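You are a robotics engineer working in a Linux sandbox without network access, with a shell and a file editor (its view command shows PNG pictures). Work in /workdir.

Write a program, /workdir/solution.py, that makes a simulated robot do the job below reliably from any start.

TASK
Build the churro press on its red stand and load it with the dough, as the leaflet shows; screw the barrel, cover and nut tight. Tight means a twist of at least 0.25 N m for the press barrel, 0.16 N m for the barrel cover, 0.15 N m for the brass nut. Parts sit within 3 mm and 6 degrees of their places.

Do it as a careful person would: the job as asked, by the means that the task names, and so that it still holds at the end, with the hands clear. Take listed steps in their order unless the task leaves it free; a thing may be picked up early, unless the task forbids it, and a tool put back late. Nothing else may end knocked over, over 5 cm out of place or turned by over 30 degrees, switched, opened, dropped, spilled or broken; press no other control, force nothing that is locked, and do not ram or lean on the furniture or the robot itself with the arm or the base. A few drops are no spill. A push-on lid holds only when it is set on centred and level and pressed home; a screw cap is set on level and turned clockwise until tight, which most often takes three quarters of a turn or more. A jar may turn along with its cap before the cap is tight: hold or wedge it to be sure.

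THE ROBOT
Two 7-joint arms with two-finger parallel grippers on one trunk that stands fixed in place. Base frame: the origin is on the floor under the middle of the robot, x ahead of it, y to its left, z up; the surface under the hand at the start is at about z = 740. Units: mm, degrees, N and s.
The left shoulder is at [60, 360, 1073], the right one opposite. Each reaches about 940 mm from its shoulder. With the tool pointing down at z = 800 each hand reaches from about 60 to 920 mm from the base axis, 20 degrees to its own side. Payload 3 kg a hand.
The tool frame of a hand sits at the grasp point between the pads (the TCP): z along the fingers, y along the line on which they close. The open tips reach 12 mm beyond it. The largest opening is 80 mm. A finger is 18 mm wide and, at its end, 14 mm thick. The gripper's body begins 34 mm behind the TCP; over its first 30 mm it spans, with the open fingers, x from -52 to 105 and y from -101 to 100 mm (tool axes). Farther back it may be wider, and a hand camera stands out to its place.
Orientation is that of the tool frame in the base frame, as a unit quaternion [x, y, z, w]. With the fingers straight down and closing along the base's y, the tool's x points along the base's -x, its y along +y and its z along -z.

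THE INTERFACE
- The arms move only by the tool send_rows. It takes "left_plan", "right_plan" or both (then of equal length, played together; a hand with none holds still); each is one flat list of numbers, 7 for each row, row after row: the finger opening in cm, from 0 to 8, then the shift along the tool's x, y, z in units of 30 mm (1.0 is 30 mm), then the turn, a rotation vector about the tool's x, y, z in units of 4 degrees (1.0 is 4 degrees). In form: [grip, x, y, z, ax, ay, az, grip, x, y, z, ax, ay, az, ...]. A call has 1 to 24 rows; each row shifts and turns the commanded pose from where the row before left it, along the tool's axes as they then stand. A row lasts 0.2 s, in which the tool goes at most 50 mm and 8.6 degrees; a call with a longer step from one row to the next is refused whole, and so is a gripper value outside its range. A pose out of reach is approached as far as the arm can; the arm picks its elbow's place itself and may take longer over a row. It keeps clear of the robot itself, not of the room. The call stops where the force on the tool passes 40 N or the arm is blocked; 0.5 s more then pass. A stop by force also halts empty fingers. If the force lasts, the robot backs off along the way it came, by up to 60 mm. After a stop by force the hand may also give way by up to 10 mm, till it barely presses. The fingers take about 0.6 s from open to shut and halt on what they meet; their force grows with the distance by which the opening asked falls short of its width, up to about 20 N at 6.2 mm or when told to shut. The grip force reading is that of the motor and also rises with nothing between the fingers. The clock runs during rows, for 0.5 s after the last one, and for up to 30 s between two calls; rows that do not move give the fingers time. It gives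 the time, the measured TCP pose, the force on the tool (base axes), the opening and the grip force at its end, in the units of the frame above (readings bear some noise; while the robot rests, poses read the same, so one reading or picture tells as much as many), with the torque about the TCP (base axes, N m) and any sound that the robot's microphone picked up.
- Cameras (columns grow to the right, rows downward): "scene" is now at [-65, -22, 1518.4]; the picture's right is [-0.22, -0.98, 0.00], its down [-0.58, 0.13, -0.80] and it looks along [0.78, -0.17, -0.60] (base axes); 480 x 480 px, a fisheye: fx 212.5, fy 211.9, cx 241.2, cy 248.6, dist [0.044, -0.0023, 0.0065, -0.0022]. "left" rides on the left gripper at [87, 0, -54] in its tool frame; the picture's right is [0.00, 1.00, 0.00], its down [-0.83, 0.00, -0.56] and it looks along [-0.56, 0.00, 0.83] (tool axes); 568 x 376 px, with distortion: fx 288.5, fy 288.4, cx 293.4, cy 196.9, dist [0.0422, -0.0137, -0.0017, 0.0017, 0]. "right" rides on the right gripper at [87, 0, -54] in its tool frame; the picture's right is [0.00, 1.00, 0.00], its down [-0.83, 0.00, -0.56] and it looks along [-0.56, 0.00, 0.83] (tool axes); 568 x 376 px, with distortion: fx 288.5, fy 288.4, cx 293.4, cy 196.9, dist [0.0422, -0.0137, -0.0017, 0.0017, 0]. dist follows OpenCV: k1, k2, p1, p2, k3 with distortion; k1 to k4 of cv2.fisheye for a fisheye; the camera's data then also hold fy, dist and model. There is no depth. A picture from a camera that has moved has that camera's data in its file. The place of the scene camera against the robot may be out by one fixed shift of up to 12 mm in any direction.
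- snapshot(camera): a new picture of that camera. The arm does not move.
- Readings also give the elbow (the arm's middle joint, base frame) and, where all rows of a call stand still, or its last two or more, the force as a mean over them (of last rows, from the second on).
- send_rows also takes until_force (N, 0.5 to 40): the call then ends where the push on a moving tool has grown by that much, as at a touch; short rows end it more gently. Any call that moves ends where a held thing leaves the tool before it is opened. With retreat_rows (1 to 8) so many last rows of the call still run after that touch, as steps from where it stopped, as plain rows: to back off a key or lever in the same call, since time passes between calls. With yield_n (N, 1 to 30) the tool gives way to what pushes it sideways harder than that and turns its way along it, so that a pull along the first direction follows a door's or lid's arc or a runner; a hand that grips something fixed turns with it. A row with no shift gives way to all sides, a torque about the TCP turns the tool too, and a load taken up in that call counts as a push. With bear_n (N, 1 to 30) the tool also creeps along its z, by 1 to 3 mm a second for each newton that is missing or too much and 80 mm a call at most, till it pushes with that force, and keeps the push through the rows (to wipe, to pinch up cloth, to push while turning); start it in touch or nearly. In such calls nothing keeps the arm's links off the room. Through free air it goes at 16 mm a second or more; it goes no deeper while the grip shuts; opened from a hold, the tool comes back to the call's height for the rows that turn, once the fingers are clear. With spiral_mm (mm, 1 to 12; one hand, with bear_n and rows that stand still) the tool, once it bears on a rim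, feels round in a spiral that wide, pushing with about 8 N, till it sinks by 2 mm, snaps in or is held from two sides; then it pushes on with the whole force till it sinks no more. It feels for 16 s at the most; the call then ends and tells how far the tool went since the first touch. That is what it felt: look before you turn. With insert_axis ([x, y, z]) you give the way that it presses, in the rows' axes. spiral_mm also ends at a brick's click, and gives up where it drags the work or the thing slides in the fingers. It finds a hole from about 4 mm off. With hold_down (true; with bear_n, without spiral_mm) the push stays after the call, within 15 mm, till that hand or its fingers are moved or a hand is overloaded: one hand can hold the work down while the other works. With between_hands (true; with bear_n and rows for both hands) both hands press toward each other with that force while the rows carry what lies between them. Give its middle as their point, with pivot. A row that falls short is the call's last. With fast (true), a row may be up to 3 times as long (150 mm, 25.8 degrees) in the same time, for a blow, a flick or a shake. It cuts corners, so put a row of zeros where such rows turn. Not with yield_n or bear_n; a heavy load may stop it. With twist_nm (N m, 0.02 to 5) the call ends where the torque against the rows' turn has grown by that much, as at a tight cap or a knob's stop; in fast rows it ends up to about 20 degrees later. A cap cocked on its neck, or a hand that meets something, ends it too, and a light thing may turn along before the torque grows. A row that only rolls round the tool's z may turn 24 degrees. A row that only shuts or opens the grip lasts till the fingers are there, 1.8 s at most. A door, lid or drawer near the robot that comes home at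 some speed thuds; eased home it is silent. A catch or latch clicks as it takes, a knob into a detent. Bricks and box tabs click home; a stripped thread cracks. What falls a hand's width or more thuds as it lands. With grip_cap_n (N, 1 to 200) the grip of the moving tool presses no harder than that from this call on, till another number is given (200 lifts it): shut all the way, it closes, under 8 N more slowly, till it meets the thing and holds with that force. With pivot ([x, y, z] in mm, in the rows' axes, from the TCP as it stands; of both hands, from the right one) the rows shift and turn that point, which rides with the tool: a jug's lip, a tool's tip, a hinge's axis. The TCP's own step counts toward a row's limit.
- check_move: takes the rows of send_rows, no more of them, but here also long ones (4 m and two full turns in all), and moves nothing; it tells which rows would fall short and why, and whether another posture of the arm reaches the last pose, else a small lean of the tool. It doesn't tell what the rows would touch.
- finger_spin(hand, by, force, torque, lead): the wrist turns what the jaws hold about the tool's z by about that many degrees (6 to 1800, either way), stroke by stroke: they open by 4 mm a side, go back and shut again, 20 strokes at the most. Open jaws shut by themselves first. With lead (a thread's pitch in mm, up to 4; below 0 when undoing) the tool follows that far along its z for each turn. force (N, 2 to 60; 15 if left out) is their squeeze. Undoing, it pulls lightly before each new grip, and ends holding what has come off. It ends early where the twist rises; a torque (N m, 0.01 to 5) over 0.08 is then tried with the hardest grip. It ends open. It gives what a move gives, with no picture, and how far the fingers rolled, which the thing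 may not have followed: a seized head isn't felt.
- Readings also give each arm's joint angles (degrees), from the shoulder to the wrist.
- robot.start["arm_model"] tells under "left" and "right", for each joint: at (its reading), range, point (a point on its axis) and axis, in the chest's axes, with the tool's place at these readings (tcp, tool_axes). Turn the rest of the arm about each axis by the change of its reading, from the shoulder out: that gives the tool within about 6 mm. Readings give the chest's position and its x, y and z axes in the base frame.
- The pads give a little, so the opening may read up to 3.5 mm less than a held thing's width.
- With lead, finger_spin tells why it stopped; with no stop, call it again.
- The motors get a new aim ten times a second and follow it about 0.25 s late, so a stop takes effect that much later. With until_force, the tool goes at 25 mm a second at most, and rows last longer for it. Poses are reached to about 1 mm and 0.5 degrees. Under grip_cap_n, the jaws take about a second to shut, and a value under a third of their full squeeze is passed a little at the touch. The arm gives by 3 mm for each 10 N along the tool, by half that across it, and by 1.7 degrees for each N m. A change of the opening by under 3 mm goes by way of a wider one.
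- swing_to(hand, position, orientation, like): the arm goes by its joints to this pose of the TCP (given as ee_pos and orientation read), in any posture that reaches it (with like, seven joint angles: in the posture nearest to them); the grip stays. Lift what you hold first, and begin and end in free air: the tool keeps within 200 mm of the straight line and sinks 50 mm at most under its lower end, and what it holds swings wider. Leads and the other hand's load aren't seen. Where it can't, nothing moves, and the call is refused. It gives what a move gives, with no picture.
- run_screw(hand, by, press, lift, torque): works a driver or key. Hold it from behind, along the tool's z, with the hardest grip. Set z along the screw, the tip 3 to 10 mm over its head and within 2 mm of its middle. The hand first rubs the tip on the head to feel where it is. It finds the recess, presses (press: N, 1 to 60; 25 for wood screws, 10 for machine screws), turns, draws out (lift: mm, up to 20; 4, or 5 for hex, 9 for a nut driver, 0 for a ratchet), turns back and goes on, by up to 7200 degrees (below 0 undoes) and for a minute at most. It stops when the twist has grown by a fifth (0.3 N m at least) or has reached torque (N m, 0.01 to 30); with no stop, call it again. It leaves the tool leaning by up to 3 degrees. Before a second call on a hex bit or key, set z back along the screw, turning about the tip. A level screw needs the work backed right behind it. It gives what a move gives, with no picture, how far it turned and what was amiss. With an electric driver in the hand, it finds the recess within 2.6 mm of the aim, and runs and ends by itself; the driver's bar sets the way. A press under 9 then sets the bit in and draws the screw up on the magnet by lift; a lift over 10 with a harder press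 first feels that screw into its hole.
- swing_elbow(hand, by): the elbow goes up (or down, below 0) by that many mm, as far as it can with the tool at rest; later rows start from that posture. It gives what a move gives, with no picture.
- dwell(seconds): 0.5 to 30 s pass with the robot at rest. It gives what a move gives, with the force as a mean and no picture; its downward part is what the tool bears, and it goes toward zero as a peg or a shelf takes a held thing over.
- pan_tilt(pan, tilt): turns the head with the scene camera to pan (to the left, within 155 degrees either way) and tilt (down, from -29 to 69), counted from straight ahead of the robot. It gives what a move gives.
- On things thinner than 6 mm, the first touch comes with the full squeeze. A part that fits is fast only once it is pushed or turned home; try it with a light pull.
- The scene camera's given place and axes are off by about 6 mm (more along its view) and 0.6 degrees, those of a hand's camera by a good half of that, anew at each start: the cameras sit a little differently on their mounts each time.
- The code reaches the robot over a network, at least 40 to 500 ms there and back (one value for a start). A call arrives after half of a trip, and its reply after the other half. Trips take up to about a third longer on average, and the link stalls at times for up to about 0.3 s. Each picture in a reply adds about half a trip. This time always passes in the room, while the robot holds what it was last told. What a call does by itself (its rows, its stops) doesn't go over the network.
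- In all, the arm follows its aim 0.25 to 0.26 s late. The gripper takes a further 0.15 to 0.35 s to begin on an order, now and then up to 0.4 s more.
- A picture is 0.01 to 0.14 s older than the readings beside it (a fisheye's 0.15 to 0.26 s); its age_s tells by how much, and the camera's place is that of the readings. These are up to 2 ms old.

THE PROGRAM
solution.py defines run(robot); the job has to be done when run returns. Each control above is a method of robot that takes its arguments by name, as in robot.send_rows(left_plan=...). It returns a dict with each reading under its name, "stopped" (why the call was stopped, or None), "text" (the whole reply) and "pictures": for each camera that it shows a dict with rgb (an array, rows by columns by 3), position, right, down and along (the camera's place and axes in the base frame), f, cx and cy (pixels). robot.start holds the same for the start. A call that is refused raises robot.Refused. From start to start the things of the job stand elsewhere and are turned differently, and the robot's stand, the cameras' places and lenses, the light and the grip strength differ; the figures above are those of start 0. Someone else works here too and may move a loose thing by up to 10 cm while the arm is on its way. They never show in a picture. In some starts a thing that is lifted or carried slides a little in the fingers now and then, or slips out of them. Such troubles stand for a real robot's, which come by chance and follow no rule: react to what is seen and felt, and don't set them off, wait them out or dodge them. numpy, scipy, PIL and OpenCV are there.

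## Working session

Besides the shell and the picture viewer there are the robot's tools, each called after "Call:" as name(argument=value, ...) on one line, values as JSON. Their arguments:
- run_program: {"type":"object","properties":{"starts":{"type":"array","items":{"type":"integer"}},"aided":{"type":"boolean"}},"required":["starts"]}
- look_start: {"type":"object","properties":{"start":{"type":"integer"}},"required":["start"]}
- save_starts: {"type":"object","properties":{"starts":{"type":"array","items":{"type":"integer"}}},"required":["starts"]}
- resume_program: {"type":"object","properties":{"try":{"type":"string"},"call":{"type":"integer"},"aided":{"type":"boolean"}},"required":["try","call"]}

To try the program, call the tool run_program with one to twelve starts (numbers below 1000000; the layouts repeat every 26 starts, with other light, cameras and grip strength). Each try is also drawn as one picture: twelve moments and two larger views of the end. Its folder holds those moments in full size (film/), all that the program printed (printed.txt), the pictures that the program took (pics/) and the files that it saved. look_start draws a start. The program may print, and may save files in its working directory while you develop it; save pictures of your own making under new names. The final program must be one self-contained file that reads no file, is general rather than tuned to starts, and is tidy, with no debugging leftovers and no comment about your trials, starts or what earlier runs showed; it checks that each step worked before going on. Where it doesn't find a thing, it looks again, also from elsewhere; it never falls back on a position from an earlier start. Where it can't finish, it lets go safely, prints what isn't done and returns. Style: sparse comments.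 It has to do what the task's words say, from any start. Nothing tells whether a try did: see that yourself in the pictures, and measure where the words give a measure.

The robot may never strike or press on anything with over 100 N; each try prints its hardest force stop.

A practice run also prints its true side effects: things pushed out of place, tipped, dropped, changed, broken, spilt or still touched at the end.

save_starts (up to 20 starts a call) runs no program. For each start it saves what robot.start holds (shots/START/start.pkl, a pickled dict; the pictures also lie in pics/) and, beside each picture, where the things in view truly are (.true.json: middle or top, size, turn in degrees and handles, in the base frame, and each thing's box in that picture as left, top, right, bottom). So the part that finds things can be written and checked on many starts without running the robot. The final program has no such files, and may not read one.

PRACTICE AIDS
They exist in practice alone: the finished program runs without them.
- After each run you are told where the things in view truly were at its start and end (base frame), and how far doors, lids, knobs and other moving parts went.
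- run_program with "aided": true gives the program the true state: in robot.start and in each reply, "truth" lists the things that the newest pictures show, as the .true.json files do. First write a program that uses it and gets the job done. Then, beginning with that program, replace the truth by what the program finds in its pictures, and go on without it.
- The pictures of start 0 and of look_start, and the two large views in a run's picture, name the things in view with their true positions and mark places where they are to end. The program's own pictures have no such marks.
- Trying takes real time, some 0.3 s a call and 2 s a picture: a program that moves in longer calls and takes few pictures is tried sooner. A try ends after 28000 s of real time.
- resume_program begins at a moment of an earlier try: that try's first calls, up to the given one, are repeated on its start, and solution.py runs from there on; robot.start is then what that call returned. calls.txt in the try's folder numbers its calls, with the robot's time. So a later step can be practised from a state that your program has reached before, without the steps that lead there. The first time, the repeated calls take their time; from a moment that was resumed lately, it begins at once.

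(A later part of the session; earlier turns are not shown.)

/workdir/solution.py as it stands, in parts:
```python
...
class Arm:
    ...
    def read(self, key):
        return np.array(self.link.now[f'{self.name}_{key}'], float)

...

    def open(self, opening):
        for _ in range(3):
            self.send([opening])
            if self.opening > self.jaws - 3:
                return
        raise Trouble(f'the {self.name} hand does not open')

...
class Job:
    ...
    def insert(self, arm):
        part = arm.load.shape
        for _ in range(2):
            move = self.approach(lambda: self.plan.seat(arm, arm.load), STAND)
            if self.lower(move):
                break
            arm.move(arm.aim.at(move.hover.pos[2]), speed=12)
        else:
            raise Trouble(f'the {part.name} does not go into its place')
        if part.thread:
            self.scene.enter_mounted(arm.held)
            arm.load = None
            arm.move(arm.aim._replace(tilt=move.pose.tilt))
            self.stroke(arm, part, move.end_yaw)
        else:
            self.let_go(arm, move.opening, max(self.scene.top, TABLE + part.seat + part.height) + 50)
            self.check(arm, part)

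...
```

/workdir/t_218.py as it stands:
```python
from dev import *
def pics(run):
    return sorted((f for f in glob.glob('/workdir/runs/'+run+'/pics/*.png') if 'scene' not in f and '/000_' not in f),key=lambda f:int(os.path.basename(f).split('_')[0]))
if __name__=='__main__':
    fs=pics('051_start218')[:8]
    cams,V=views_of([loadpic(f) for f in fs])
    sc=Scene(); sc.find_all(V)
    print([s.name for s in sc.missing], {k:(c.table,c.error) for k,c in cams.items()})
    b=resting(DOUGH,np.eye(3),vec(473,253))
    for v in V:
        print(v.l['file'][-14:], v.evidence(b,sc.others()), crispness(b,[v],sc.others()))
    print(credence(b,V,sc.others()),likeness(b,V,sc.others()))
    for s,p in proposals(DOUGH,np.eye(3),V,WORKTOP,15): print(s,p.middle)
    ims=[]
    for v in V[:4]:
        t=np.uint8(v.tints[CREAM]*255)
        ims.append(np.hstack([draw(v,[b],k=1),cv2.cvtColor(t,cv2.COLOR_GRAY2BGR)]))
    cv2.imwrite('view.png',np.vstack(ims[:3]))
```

Call:
run_program(starts=[244,245,246,247,248,249,250,251,252,253,254,255])

```text
start 244: the program ran to its end; ended at 873 s after 476 calls; force stops 0; side effects: none; picture: runs/058_start244/film.png
truly, at the start (base frame, mm): press stand middle [746.0, -28.0, 772.0], turned 38.0 degrees; nozzle collar middle [555.0, 168.0, 753.0], turned -90.0 degrees; star nozzle middle [478.0, 80.0, 747.0], turned 52.0 degrees; sealing ring middle [664.0, 389.0, 743.0], turned 3.0 degrees; dough roll middle [473.0, 253.0, 769.0], turned -94.0 degrees; press plunger middle [489.0, -76.0, 808.0], turned 69.0 degrees; wooden handle middle [611.0, -343.0, 747.0], turned -77.0 degrees; press barrel middle [646.0, 130.0, 797.0], turned 100.0 degrees; barrel cover middle [598.0, 44.0, 752.0], turned 92.0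 degrees; brass nut middle [704.0, -171.0, 750.0], turned 102.0 degrees; dough board middle [660.0, 270.0, 746.0], turned -90.0 degrees
truly, at the end (base frame, mm): press stand middle [746.0, -28.0, 772.0], turned 38.0 degrees; nozzle collar middle [747.0, -27.0, 799.0], turned 37.0 degrees; star nozzle middle [746.0, -27.0, 815.0], turned 51.0 degrees; sealing ring middle [747.0, -27.0, 801.0], turned -53.0 degrees; press plunger middle [746.0, -27.0, 948.0], turned -55.0 degrees; wooden handle middle [746.0, -27.0, 995.0], turned -143.0 degrees; press barrel middle [747.0, -27.0, 861.0], turned -61.0 degrees; barrel cover middle [747.0, -27.0, 921.0], turned 128.0 degrees; brass nut middle [746.0, -27.0, 1011.0], turned -120.0 degrees
press barrel: tight at 0.62 N m
barrel cover: tight at 0.57 N m
brass nut: tight at 0.18 N m
brass nut: tight at 0.29 N m
The press is built, loaded and screwed tight.

start 245: the program ran to its end; ended at 1007 s after 550 calls; force stops 0; side effects: none; picture: runs/058_start245/film.png
truly, at the start (base frame, mm): press stand middle [764.0, -207.0, 772.0], turned 146.0 degrees; nozzle collar middle [559.0, 376.0, 753.0], turned -159.0 degrees; star nozzle middle [724.0, -5.0, 747.0], turned -120.0 degrees; sealing ring middle [393.0, 156.0, 743.0], turned 112.0 degrees; dough roll middle [819.0, 372.0, 761.0], turned 0.0 degrees; press plunger middle [609.0, -208.0, 808.0], turned -13.0 degrees; wooden handle middle [476.0, -364.0, 747.0], turned -173.0 degrees; press barrel middle [521.0, 103.0, 797.0], turned -100.0 degrees; barrel cover middle [627.0, -34.0, 752.0], turned 48.0 degrees; brass nut middle [580.0, -501.0, 750.0], turned -4.0 degrees; dough board middle [796.0, 240.0, 746.0], turned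 -66.0 degrees
truly, at the end (base frame, mm): press stand middle [764.0, -207.0, 772.0], turned 146.0 degrees; nozzle collar middle [765.0, -207.0, 799.0], turned 145.0 degrees; sealing ring middle [765.0, -208.0, 801.0], turned 107.0 degrees; press plunger middle [765.0, -208.0, 948.0], turned 145.0 degrees; wooden handle middle [765.0, -208.0, 995.0], turned 145.0 degrees; press barrel middle [765.0, -207.0, 861.0], turned 105.0 degrees; barrel cover middle [765.0, -207.0, 921.0], turned 91.0 degrees
press barrel: tight at 0.50 N m
dough: the dough slipped out of the fingers
barrel cover: tight at 0.38 N m
brass nut: tight at 0.18 N m
brass nut: tight at 0.20 N m
The press is built, loaded and screwed tight.

start 246: the program ran to its end; ended at 1171 s after 646 calls; force stops 0; side effects: none; picture: runs/058_start246/film.png
truly, at the start (base frame, mm): press stand middle [610.0, 23.0, 772.0], turned -92.0 degrees; nozzle collar middle [711.0, 193.0, 753.0], turned -6.0 degrees; star nozzle middle [478.0, 116.0, 747.0], turned -120.0 degrees; sealing ring middle [496.0, 358.0, 743.0], turned 83.0 degrees; dough roll middle [886.0, 346.0, 761.0], turned -68.0 degrees; press plunger middle [604.0, -129.0, 808.0], turned -56.0 degrees; wooden handle middle [809.0, -174.0, 747.0], turned -59.0 degrees; press barrel middle [617.0, 319.0, 797.0], turned -161.0 degrees; barrel cover middle [783.0, 98.0, 752.0], turned -152.0 degrees; brass nut middle [793.0, -49.0, 750.0], turned -176.0 degrees; dough board middle [777.0, 349.0, 746.0], turned -68.0 degrees
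truly, at the end (base frame, mm): press stand middle [672.0, -6.0, 772.0], turned -92.0 degrees; nozzle collar middle [672.0, -6.0, 799.0], turned -92.0 degrees; sealing ring middle [673.0, -6.0, 801.0], turned 122.0 degrees; press plunger middle [672.0, -7.0, 948.0], turned 175.0 degrees; wooden handle middle [672.0, -7.0, 995.0], turned -93.0 degrees; press barrel middle [672.0, -6.0, 861.0], turned -157.0 degrees; barrel cover middle [672.0, -6.0, 921.0], turned -144.0 degrees; brass nut middle [672.0, -7.0, 1011.0], turned -168.0 degrees
star nozzle: the star nozzle slipped out of the fingers
star nozzle: the star nozzle slipped out of the fingers
star nozzle: the stand is not where it was
press barrel: tight at 0.41 N m
dough: the dough is not where it was
barrel cover: tight at 0.34 N m
brass nut: tight at 0.19 N m
brass nut: tight at 0.25 N m
The press is built, loaded and screwed tight.

start 247: the program ran to its end; ended at 1014 s after 533 calls; force stops 0; side effects: none; picture: runs/058_start247/film.png
truly, at the start (base frame, mm): press stand middle [697.0, 44.0, 772.0], turned 0.0 degrees; nozzle collar middle [550.0, -152.0, 753.0], turned 158.0 degrees; star nozzle middle [719.0, 328.0, 747.0], turned -108.0 degrees; sealing ring middle [524.0, 326.0, 743.0], turned 100.0 degrees; dough roll middle [566.0, 249.0, 769.0], turned -164.0 degrees; press plunger middle [702.0, -455.0, 808.0], turned -45.0 degrees; wooden handle middle [602.0, -318.0, 747.0], turned -162.0 degrees; press barrel middle [483.0, 128.0, 797.0], turned -126.0 degrees; barrel cover middle [423.0, -237.0, 752.0], turned -12.0 degrees; dough board middle [660.0, 220.0, 746.0], turned -90.0 degrees; churro press leaflet middle [910.0, -58.0, 873.0], turned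 -92.0 degrees
truly, at the end (base frame, mm): press stand middle [697.0, 44.0, 772.0], turned 0.0 degrees; nozzle collar middle [697.0, 44.0, 799.0], turned 180.0 degrees; sealing ring middle [697.0, 44.0, 801.0], turned 108.0 degrees; wooden handle middle [697.0, 44.0, 995.0], turned 2.0 degrees; press barrel middle [697.0, 44.0, 861.0], turned 82.0 degrees; barrel cover middle [697.0, 44.0, 921.0], turned -106.0 degrees; brass nut middle [697.0, 44.0, 1011.0], turned 97.0 degrees
press barrel: tight at 0.55 N m
barrel cover: the barrel cover slipped out of the fingers
barrel cover: tight at 0.52 N m
handle: the handle is not where it was
brass nut: tight at 0.19 N m
brass nut: tight at 0.23 N m
The press is built, loaded and screwed tight.

start 248: the program ran to its end; ended at 853 s after 429 calls; force stops 0; side effects: none; picture: runs/058_start248/film.png
truly, at the start (base frame, mm): press stand middle [620.0, 20.0, 772.0], turned -90.0 degrees; nozzle collar middle [544.0, 229.0, 753.0], turned -93.0 degrees; star nozzle middle [764.0, 372.0, 747.0], turned 91.0 degrees; sealing ring middle [363.0, 115.0, 743.0], turned -48.0 degrees; dough roll middle [497.0, 46.0, 769.0], turned 77.0 degrees; press plunger middle [671.0, -127.0, 808.0], turned 138.0 degrees; wooden handle middle [449.0, -142.0, 747.0], turned 136.0 degrees; press barrel middle [746.0, -8.0, 797.0], turned -96.0 degrees; barrel cover middle [625.0, -354.0, 752.0], turned 61.0 degrees; brass nut middle [643.0, -202.0, 750.0], turned -23.0 degrees; dough board middle [660.0, 320.0, 746.0], turned -90.0 degrees
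truly, at the end (base frame, mm): press stand middle [620.0, 20.0, 772.0], turned -90.0 degrees; nozzle collar middle [620.0, 20.0, 799.0], turned -91.0 degrees; sealing ring middle [621.0, 20.0, 801.0], turned -10.0 degrees; press plunger middle [620.0, 21.0, 948.0], turned -89.0 degrees; wooden handle middle [619.0, 21.0, 995.0], turned 90.0 degrees; press barrel middle [620.0, 20.0, 861.0], turned 69.0 degrees; barrel cover middle [620.0, 20.0, 921.0], turned -131.0 degrees; brass nut middle [620.0, 21.0, 1011.0], turned 16.0 degrees
press barrel: tight at 0.42 N m
barrel cover: tight at 0.33 N m
brass nut: tight at 0.18 N m
brass nut: tight at 0.21 N m
The press is built, loaded and screwed tight.

start 249: the program ran to its end; ended at 1095 s after 570 calls; force stops 0; side effects: none; picture: runs/058_start249/film.png
truly, at the start (base frame, mm): press stand middle [586.0, -36.0, 772.0], turned -148.0 degrees; nozzle collar middle [481.0, 145.0, 753.0], turned 6.0 degrees; star nozzle middle [506.0, 404.0, 747.0], turned 64.0 degrees; sealing ring middle [666.0, 477.0, 743.0], turned -83.0 degrees; dough roll middle [707.0, 484.0, 773.0], turned -168.0 degrees; press plunger middle [767.0, -94.0, 808.0], turned 175.0 degrees; wooden handle middle [601.0, -254.0, 747.0], turned -72.0 degrees; press barrel middle [738.0, 241.0, 797.0], turned 168.0 degrees; barrel cover middle [662.0, 110.0, 752.0], turned 82.0 degrees; brass nut middle [701.0, -255.0, 750.0], turned 37.0 degrees; dough board middle [710.0, 370.0, 746.0], turned -90.0 degrees
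truly, at the end (base frame, mm): press stand middle [586.0, -36.0, 772.0], turned -148.0 degrees; nozzle collar middle [586.0, -35.0, 799.0], turned 31.0 degrees; sealing ring middle [587.0, -34.0, 801.0], turned -81.0 degrees; wooden handle middle [586.0, -35.0, 995.0], turned 32.0 degrees; press barrel middle [586.0, -35.0, 861.0], turned -25.0 degrees; barrel cover middle [586.0, -35.0, 921.0], turned -73.0 degrees; brass nut middle [586.0, -35.0, 1011.0], turned 169.0 degrees
press barrel: tight at 0.43 N m
dough: the dough slipped out of the fingers
dough: the dough slipped out of the fingers
barrel cover: tight at 0.59 N m
handle: the handle slipped out of the fingers
brass nut: tight at 0.18 N m
brass nut: tight at 0.19 N m
The press is built, loaded and screwed tight.

start 250: the program ran to its end; ended at 952 s after 465 calls; force stops 0; side effects: none; picture: runs/058_start250/film.png
truly, at the start (base frame, mm): press stand middle [586.0, 45.0, 772.0], turned -96.0 degrees; nozzle collar middle [406.0, 27.0, 753.0], turned 69.0 degrees; star nozzle middle [482.0, 447.0, 747.0], turned 21.0 degrees; sealing ring middle [528.0, 246.0, 743.0], turned -47.0 degrees; dough roll middle [704.0, 165.0, 761.0], turned -169.0 degrees; press plunger middle [470.0, -342.0, 808.0], turned -94.0 degrees; wooden handle middle [581.0, -327.0, 747.0], turned -86.0 degrees; press barrel middle [742.0, -19.0, 797.0], turned 136.0 degrees; barrel cover middle [596.0, -168.0, 752.0], turned -29.0 degrees; dough board middle [662.0, 296.0, 746.0], turned -109.0 degrees; churro press leaflet middle [927.0, -39.0, 873.0], turned -85.0 degrees; cinnamon sugar jar middle [990.0, -400.0, 805.0], turned -98.0 degrees
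truly, at the end (base frame, mm): press stand middle [586.0, 45.0, 772.0], turned -96.0 degrees; nozzle collar middle [586.0, 45.0, 799.0], turned 83.0 degrees; sealing ring middle [587.0, 45.0, 801.0], turned -52.0 degrees; press plunger middle [586.0, 46.0, 948.0], turned 174.0 degrees; wooden handle middle [586.0, 46.0, 995.0], turned -97.0 degrees; press barrel middle [586.0, 45.0, 861.0], turned -5.0 degrees; barrel cover middle [586.0, 45.0, 921.0], turned -131.0 degrees; brass nut middle [586.0, 46.0, 1011.0], turned -144.0 degrees
press barrel: tight at 0.44 N m
barrel cover: tight at 0.61 N m
brass nut: tight at 0.18 N m
brass nut: tight at 0.18 N m
The press is built, loaded and screwed tight.

start 251: the program ran to its end; ended at 1051 s after 493 calls; force stops 0; side effects: none; picture: runs/058_start251/film.png
truly, at the start (base frame, mm): press stand middle [725.0, -129.0, 772.0], turned 169.0 degrees; nozzle collar middle [461.0, 4.0, 753.0], turned 145.0 degrees; star nozzle middle [585.0, -143.0, 747.0], turned 159.0 degrees; sealing ring middle [564.0, 367.0, 743.0], turned -137.0 degrees; dough roll middle [752.0, 158.0, 769.0], turned 83.0 degrees; press plunger middle [578.0, -18.0, 808.0], turned 43.0 degrees; wooden handle middle [660.0, -311.0, 747.0], turned -84.0 degrees; press barrel middle [698.0, 48.0, 797.0], turned 61.0 degrees; barrel cover middle [483.0, -186.0, 752.0], turned -44.0 degrees; brass nut middle [598.0, -274.0, 750.0], turned -37.0 degrees; dough board middle [660.0, 170.0, 746.0], turned -90.0 degrees
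truly, at the end (base frame, mm): press stand middle [725.0, -129.0, 772.0], turned 169.0 degrees; nozzle collar middle [726.0, -129.0, 799.0], turned 169.0 degrees; sealing ring middle [726.0, -129.0, 801.0], turned 23.0 degrees; dough roll middle [726.0, -131.0, 851.0], turned -126.0 degrees; press plunger middle [726.0, -129.0, 948.0], turned -97.0 degrees; wooden handle middle [726.0, -129.0, 995.0], turned 169.0 degrees; press barrel middle [726.0, -129.0, 861.0], turned -100.0 degrees; barrel cover middle [726.0, -129.0, 921.0], turned 137.0 degrees; brass nut middle [726.0, -129.0, 1011.0], turned 108.0 degrees
nozzle collar: the nozzle collar has shifted in the fingers
press barrel: the press barrel has shifted in the fingers
press barrel: tight at 0.44 N m
barrel cover: tight at 0.41 N m
brass nut: tight at 0.18 N m
brass nut: tight at 0.20 N m
The press is built, loaded and screwed tight.

start 252: the program ran to its end; ended at 1383 s after 654 calls; force stops 0; side effects: none; picture: runs/058_start252/film.png
truly, at the start (base frame, mm): press stand middle [453.0, -3.0, 772.0], turned 107.0 degrees; nozzle collar middle [439.0, 185.0, 753.0], turned 116.0 degrees; star nozzle middle [756.0, 109.0, 747.0], turned 122.0 degrees; dough roll middle [650.0, 251.0, 761.0], turned -120.0 degrees; press plunger middle [639.0, 18.0, 808.0], turned 51.0 degrees; wooden handle middle [434.0, -248.0, 747.0], turned -174.0 degrees; press barrel middle [408.0, 312.0, 797.0], turned -91.0 degrees; barrel cover middle [638.0, -89.0, 752.0], turned 35.0 degrees; brass nut middle [454.0, -150.0, 750.0], turned 26.0 degrees; dough board middle [569.0, 344.0, 746.0], turned -120.0 degrees; churro press leaflet middle [916.0, 136.0, 873.0], turned -95.0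 degrees
truly, at the end (base frame, mm): press stand middle [453.0, -3.0, 772.0], turned 107.0 degrees; nozzle collar middle [453.0, -3.0, 799.0], turned 106.0 degrees; sealing ring middle [452.0, -2.0, 801.0], turned 104.0 degrees; press plunger middle [454.0, -3.0, 948.0], turned -81.0 degrees; wooden handle middle [453.0, -3.0, 995.0], turned 105.0 degrees; press barrel middle [453.0, -3.0, 861.0], turned 128.0 degrees; barrel cover middle [453.0, -3.0, 921.0], turned 109.0 degrees; brass nut middle [454.0, -3.0, 1011.0], turned -179.0 degrees; dough board middle [569.0, 344.0, 746.0], turned -120.0 degrees
press barrel: tight at 0.57 N m
plunger: the plunger slipped out of the fingers
barrel cover: the barrel cover is not where it was
barrel cover: the barrel cover has shifted in the fingers
barrel cover: the barrel cover slipped out of the fingers
barrel cover: tight at 0.48 N m
handle: the handle has shifted in the fingers
handle: the handle slipped out of the fingers
brass nut: tight at 0.19 N m
brass nut: tight at 0.18 N m
The press is built, loaded and screwed tight.

start 253: the program ran to its end; ended at 1338 s after 695 calls; force stops 0; side effects: none; picture: runs/058_start253/film.png
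truly, at the start (base frame, mm): press stand middle [487.0, 126.0, 772.0], turned -166.0 degrees; nozzle collar middle [687.0, 6.0, 753.0], turned 134.0 degrees; star nozzle middle [645.0, 242.0, 747.0], turned 19.0 degrees; sealing ring middle [588.0, 322.0, 743.0], turned -73.0 degrees; dough roll middle [764.0, 261.0, 769.0], turned -40.0 degrees; press plunger middle [721.0, 142.0, 808.0], turned -158.0 degrees; wooden handle middle [741.0, -234.0, 747.0], turned -69.0 degrees; press barrel middle [803.0, 54.0, 797.0], turned -81.0 degrees; barrel cover middle [560.0, -58.0, 752.0], turned -125.0 degrees; dough board middle [710.0, 370.0, 746.0], turned -90.0 degrees
truly, at the end (base frame, mm): press stand middle [487.0, 126.0, 772.0], turned -166.0 degrees; nozzle collar middle [488.0, 126.0, 799.0], turned -166.0 degrees; sealing ring middle [487.0, 127.0, 801.0], turned -74.0 degrees; press plunger middle [488.0, 127.0, 948.0], turned 17.0 degrees; wooden handle middle [488.0, 126.0, 995.0], turned 13.0 degrees; press barrel middle [488.0, 126.0, 861.0], turned -40.0 degrees; barrel cover middle [488.0, 126.0, 921.0], turned -64.0 degrees; brass nut middle [488.0, 127.0, 1011.0], turned 119.0 degrees
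nozzle collar: the nozzle collar is not where it was
press barrel: tight at 0.48 N m
barrel cover: the barrel cover slipped out of the fingers
barrel cover: the barrel cover has shifted in the fingers
barrel cover: the barrel cover slipped out of the fingers
barrel cover: tight at 0.36 N m
handle: the handle slipped out of the fingers
handle: the handle slipped out of the fingers
brass nut: tight at 0.18 N m
brass nut: tight at 0.18 N m
The press is built, loaded and screwed tight.

start 254: the program ran to its end; ended at 954 s after 490 calls; force stops 0; side effects: none; picture: runs/058_start254/film.png
truly, at the start (base frame, mm): press stand middle [547.0, -41.0, 772.0], turned -141.0 degrees; nozzle collar middle [619.0, 237.0, 753.0], turned -93.0 degrees; star nozzle middle [754.0, -17.0, 747.0], turned -83.0 degrees; sealing ring middle [477.0, 417.0, 743.0], turned 40.0 degrees; dough roll middle [764.0, 348.0, 781.0], turned -29.0 degrees; press plunger middle [723.0, -95.0, 808.0], turned 1.0 degrees; wooden handle middle [834.0, -52.0, 747.0], turned -92.0 degrees; press barrel middle [720.0, 144.0, 797.0], turned -15.0 degrees; barrel cover middle [648.0, -252.0, 752.0], turned 147.0 degrees; brass nut middle [504.0, -284.0, 750.0], turned 52.0 degrees; dough board middle [775.0, 306.0, 746.0], turned -104.0 degrees
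truly, at the end (base frame, mm): press stand middle [547.0, -41.0, 772.0], turned -141.0 degrees; nozzle collar middle [547.0, -40.0, 799.0], turned -142.0 degrees; sealing ring middle [548.0, -40.0, 801.0], turned 15.0 degrees; dough roll middle [547.0, -38.0, 851.0], turned -35.0 degrees; wooden handle middle [547.0, -40.0, 995.0], turned -142.0 degrees; press barrel middle [547.0, -40.0, 861.0], turned 129.0 degrees; barrel cover middle [547.0, -40.0, 921.0], turned 10.0 degrees; brass nut middle [547.0, -40.0, 1011.0], turned 170.0 degrees
nozzle collar: the nozzle collar is not where it was
press barrel: tight at 0.41 N m
barrel cover: tight at 0.37 N m
brass nut: tight at 0.18 N m
brass nut: tight at 0.18 N m
The press is built, loaded and screwed tight.

start 255: the program ran to its end; ended at 1192 s after 664 calls; force stops 0; side effects: none; picture: runs/058_start255/film.png
truly, at the start (base frame, mm): press stand middle [719.0, 33.0, 772.0], turned 84.0 degrees; nozzle collar middle [556.0, 141.0, 753.0], turned -135.0 degrees; star nozzle middle [516.0, 310.0, 747.0], turned -32.0 degrees; sealing ring middle [512.0, 510.0, 743.0], turned 7.0 degrees; dough roll middle [614.0, 477.0, 769.0], turned -60.0 degrees; press plunger middle [476.0, -357.0, 808.0], turned 105.0 degrees; wooden handle middle [712.0, -150.0, 747.0], turned -68.0 degrees; press barrel middle [679.0, 171.0, 797.0], turned -165.0 degrees; barrel cover middle [403.0, 37.0, 752.0], turned 11.0 degrees; brass nut middle [513.0, -18.0, 750.0], turned -86.0 degrees; dough board middle [660.0, 370.0, 746.0], turned -90.0 degrees
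truly, at the end (base frame, mm): press stand middle [719.0, 33.0, 772.0], turned 84.0 degrees; nozzle collar middle [719.0, 33.0, 799.0], turned -96.0 degrees; sealing ring middle [719.0, 33.0, 801.0], turned 47.0 degrees; wooden handle middle [719.0, 33.0, 995.0], turned 85.0 degrees; press barrel middle [719.0, 33.0, 861.0], turned -150.0 degrees; barrel cover middle [719.0, 33.0, 921.0], turned -100.0 degrees; brass nut middle [720.0, 33.0, 1011.0], turned 82.0 degrees; dough board middle [660.0, 370.0, 746.0], turned -90.0 degrees
nozzle collar: the nozzle collar slipped out of the fingers
star nozzle: the star nozzle slipped out of the fingers
star nozzle: the star nozzle slipped out of the fingers
press barrel: tight at 0.52 N m
barrel cover: tight at 0.38 N m
handle: the handle slipped out of the fingers
brass nut: tight at 0.19 N m
brass nut: tight at 0.18 N m
The press is built, loaded and screwed tight.
```

```bash
cd /workdir && export OMP_NUM_THREADS=1 OPENBLAS_NUM_THREADS=1 && cp solution.py final_056.py && python t_ver.py 058 244,746,-27 245,765,-207 246,672,-6 247,697,44 248,620,20 249,586,-35 250,586,45 251,726,-129 252,453,-3 253,488,126 254,547,-40 255,719,33 && python -c "
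import cv2;im=cv2.imread('view.png');cv2.imwrite('view.png',cv2.resize(im,None,fx=.75,fy=.75,interpolation=cv2.INTER_AREA))"; head -40 exp_tw.py; tail -32 runs/057_start236/calls.txt | tr '\n' ';'
```

```text
_screw = Job.screw


def _more_screw(self, part, most, least=30):
    arm, tight = _screw(self, part, most, least)
    if tight and part is NUT and least == 20:
        move = self.plan.screwing(part, least=least)
        for k in range(22):
            if arm.aim.yaw < move.end_yaw + 12:
                self.regrip(move, part)
                arm.move(arm.aim.raised(-2))
            m = []
            for _ in range(6):
                arm.play([arm.aim._replace(yaw=arm.aim.yaw - 2.5)])
                m.append(arm.read('wrist_torque')[2])
            r = self.link('snapshot', camera=arm.name)
            t = {t['name'].split()[-1]: t['yaw'] for t in r.get('truth') or []}
            print('%.0f:%.2f/%s' % (arm.aim.yaw, np.mean(m), t.get('nut')), end=' ')
        print()
    return arm, tight


Job.screw = _more_screw
489 988.0 s send_rows;490 989.0 s send_rows;491 990.0 s send_rows;492 990.9 s send_rows;493 991.9 s send_rows;494 992.8 s send_rows;495 993.9 s send_rows;496 994.9 s send_rows;497 995.8 s send_rows;498 996.8 s send_rows;499 997.8 s send_rows;500 999.5 s send_rows;501 1001.2 s send_rows;502 1004.0 s send_rows;503 1005.4 s send_rows;504 1007.2 s send_rows;505 1008.7 s send_rows;506 1009.8 s send_rows;507 1015.6 s send_rows;508 1018.6 s send_rows;509 1020.0 s swing_to;510 1020.2 s snapshot;511 1021.4 s send_rows;512 1023.6 s send_rows;513 1024.9 s send_rows;514 1025.2 s snapshot;515 1027.1 s send_rows;516 1028.9 s send_rows;517 1030.2 s send_rows;518 1031.4 s send_rows;519 1035.8 s send_rows;520 1037.4 s swing_to;
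```

View /workdir/view.png

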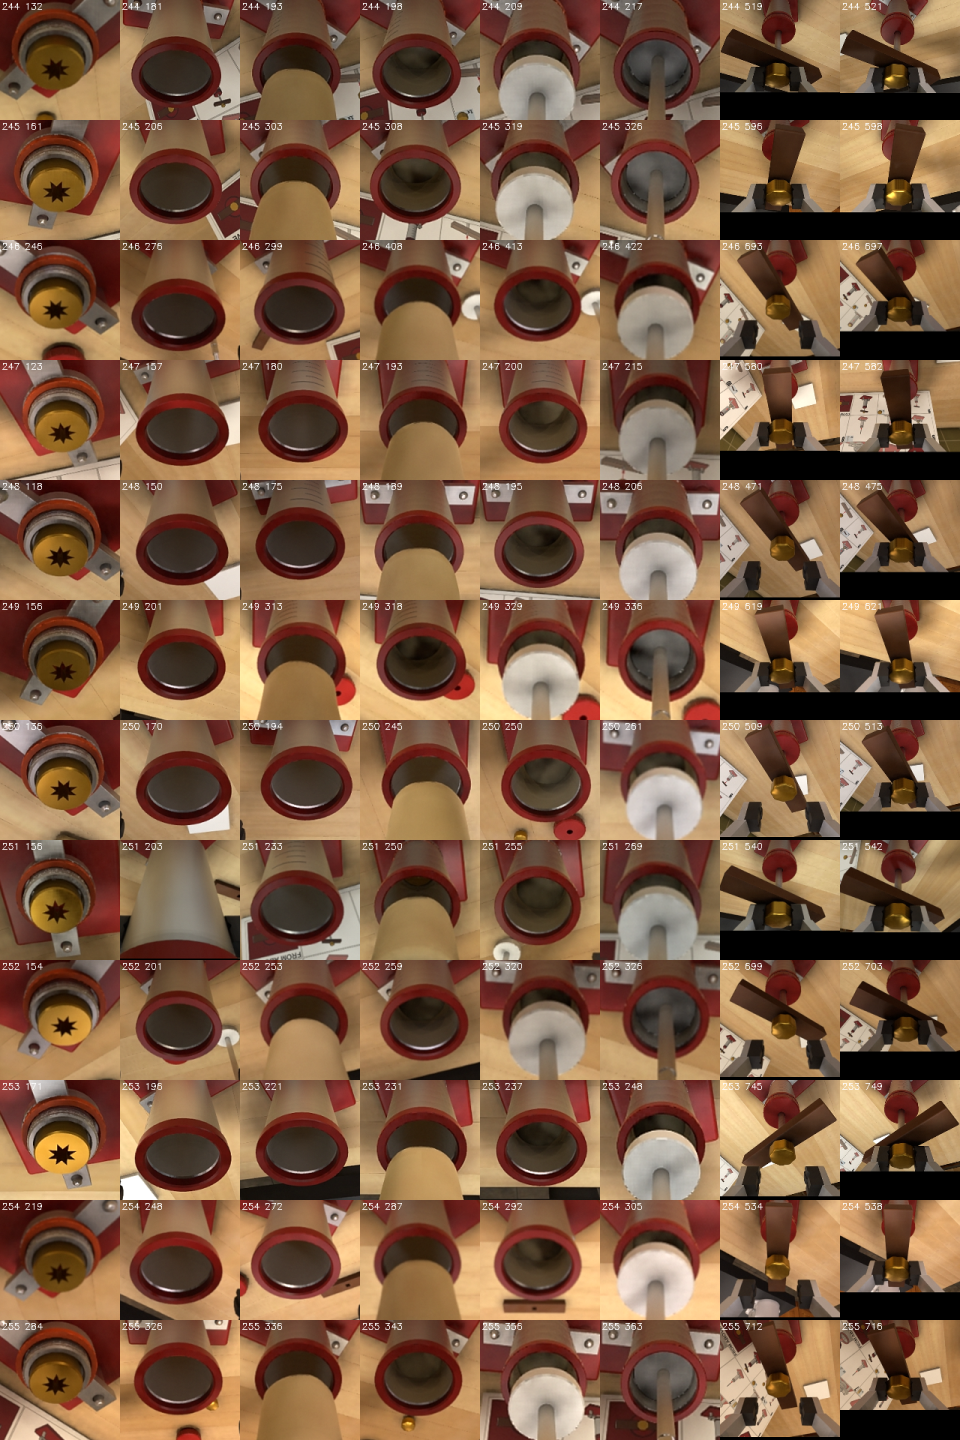

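```bash
cd /workdir && cat > exp_undo.py <<'E'
import numpy as np
from scipy.spatial.transform import Rotation


def run(robot):
    s = robot.start
    name = max(('left', 'right'), key=lambda n: -Rotation.from_quat(s[n + '_orientation']).as_matrix()[2, 2])
    R = Rotation.from_quat(s[name + '_orientation']).as_matrix()
    print(name, s[name + '_ee_pos'], s[name + '_opening'], s[name + '_grip_force'])

    def tw(n):
        return np.mean([robot.dwell(seconds=0.5)[name + '_wrist_torque'][2] for _ in range(n)])

    def step(deg):
        r = R.T @ [0, 0, deg / 4]
        return robot.send_rows(**{name + '_plan': [0, 0, 0, 0, *map(float, r)]})[name + '_wrist_torque'][2]

    def yaws():
        t = {t['name'].split()[-1]: t['yaw'] for t in robot.snapshot(camera=name).get('truth') or []}
        return t.get('nut'), t.get('handle')

    print('held: %.3f' % tw(10), yaws())
    for k in range(14):
        print('%d: %.2f %s' % (10 * k + 10, np.mean([step(2.5) for _ in range(4)]), yaws()), end='; ')
    print()
    robot.send_rows(**{name + '_plan': [4.5, 0, 0, 0, 0, 0, 0]})
    print('zero: %.3f' % tw(15))
E
cp exp_undo.py solution.py
```

```text
(no output)
```

Call:
resume_program(try="057_start236", call=499, aided=true)

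```text
start 236: the program ran to its end; ended at 1091 s after 97 calls; force stops 0; side effects: press handle is still touched; picture: runs/059_start236/film.png
truly, at the start (base frame, mm): press stand middle [487.0, -185.0, 772.0], turned 78.0 degrees; nozzle collar middle [664.0, 4.0, 753.0], turned 7.0 degrees; star nozzle middle [547.0, 36.0, 747.0], turned 123.0 degrees; sealing ring middle [568.0, 174.0, 743.0], turned 164.0 degrees; dough roll middle [540.0, -44.0, 769.0], turned 31.0 degrees; press plunger middle [800.0, 9.0, 808.0], turned 107.0 degrees; wooden handle middle [632.0, -288.0, 747.0], turned 141.0 degrees; press barrel middle [748.0, -189.0, 797.0], turned 154.0 degrees; barrel cover middle [688.0, -511.0, 752.0], turned -67.0 degrees; brass nut middle [511.0, -312.0, 750.0], turned 46.0 degrees
truly, at the end (base frame, mm): press stand middle [487.0, -185.0, 772.0], turned 78.0 degrees; nozzle collar middle [487.0, -184.0, 799.0], turned 77.0 degrees; star nozzle middle [487.0, -184.0, 815.0], turned 122.0 degrees; sealing ring middle [488.0, -185.0, 801.0], turned 163.0 degrees; dough roll middle [488.0, -184.0, 851.0], turned 29.0 degrees; press plunger middle [487.0, -184.0, 948.0], turned -102.0 degrees; wooden handle middle [487.0, -184.0, 995.0], turned 78.0 degrees; press barrel middle [487.0, -184.0, 861.0], turned -127.0 degrees; barrel cover middle [487.0, -184.0, 921.0], turned 20.0 degrees; brass nut middle [488.0, -184.0, 1011.0], turned 20.0 degrees; dough board middle [710.0, 170.0, 746.0], turned -90.0 degrees
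right [487.5, -183.6, 1019.0] 25.5 19.6
held: 0.023 (-83.0, 77.0)
10: -0.10 (-79.0, 77.0); 20: -0.10 (-77.0, 77.0); 30: -0.09 (-74.0, 77.0); 40: -0.15 (-70.0, 78.0); 50: -0.12 (-66.0, 78.0); 60: -0.13 (-60.0, 78.0); 70: -0.16 (-50.0, 78.0); 80: -0.13 (-40.0, 78.0); 90: -0.13 (-30.0, 78.0); 100: -0.12 (-20.0, 78.0); 110: -0.12 (-11.0, 78.0); 120: -0.13 (0.0, 78.0); 130: -0.07 (10.0, 78.0); 140: -0.07 (20.0, 78.0); 
zero: 0.000
```

```bash
cd /workdir && cp final_056.py solution.py && cmp solution.py runs/058_start255/solution.py && echo restored
```

```text
restored
```

```bash
cd /workdir && python - <<'E'
import ast,re,collections,glob
src=open('solution.py').read(); t=ast.parse(src)
words=collections.Counter(re.findall(r'[A-Za-z_]\w*',src))
defs=[n.name for n in ast.walk(t) if isinstance(n,(ast.FunctionDef,ast.ClassDef))]
defs+=[x.id for n in t.body if isinstance(n,ast.Assign) for g in n.targets for x in ast.walk(g) if isinstance(x,ast.Name)]
defs+=[a.asname or a.name for n in t.body if isinstance(n,(ast.Import,ast.ImportFrom)) for a in n.names]
print('unused:',[d for d in defs if words[d]<2 and not d.startswith('__')])
for f in ast.walk(t):
    if isinstance(f,ast.FunctionDef):
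        st={x.id for x in ast.walk(f) if isinstance(x,ast.Name) and isinstance(x.ctx,ast.Store)}|{a.arg for a in f.args.args}
        ld={x.id for x in ast.walk(f) if isinstance(x,ast.Name) and isinstance(x.ctx,ast.Load)}
        if st-ld-{'_','self'}: print('unused local',f.name,st-ld-{'_','self'})
print('io:',re.findall(r'(?<![.\w])open\(|imread|imwrite|np\.load|truth|sleep',src.replace('def open(','')), 'prints:',src.count('print('))
P={f.split('/')[1]:open(f).read() for r in ('056','057','058') for f in sorted(glob.glob(f'runs/{r}_*/printed.txt'))}
print(len(P), sum('is built' in p for p in P.values()))
for k in 'slipped out','has shifted','not where it was','does not go':
    print(k, sum(k in p for p in P.values()), sum(p.count(k) for p in P.values()), [n[-3:] for n,p in P.items() if k in p])
E
cmp solution.py runs/056_start220/solution.py && echo same
```

```text
unused: []
io: [] prints: 5
36 36
slipped out 15 31 ['228', '229', '232', '236', '237', '238', '241', '242', '245', '246', '247', '249', '252', '253', '255']
has shifted 7 14 ['228', '229', '231', '237', '251', '252', '253']
not where it was 7 8 ['220', '230', '246', '247', '252', '253', '254']
does not go 1 1 ['240']
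same
```

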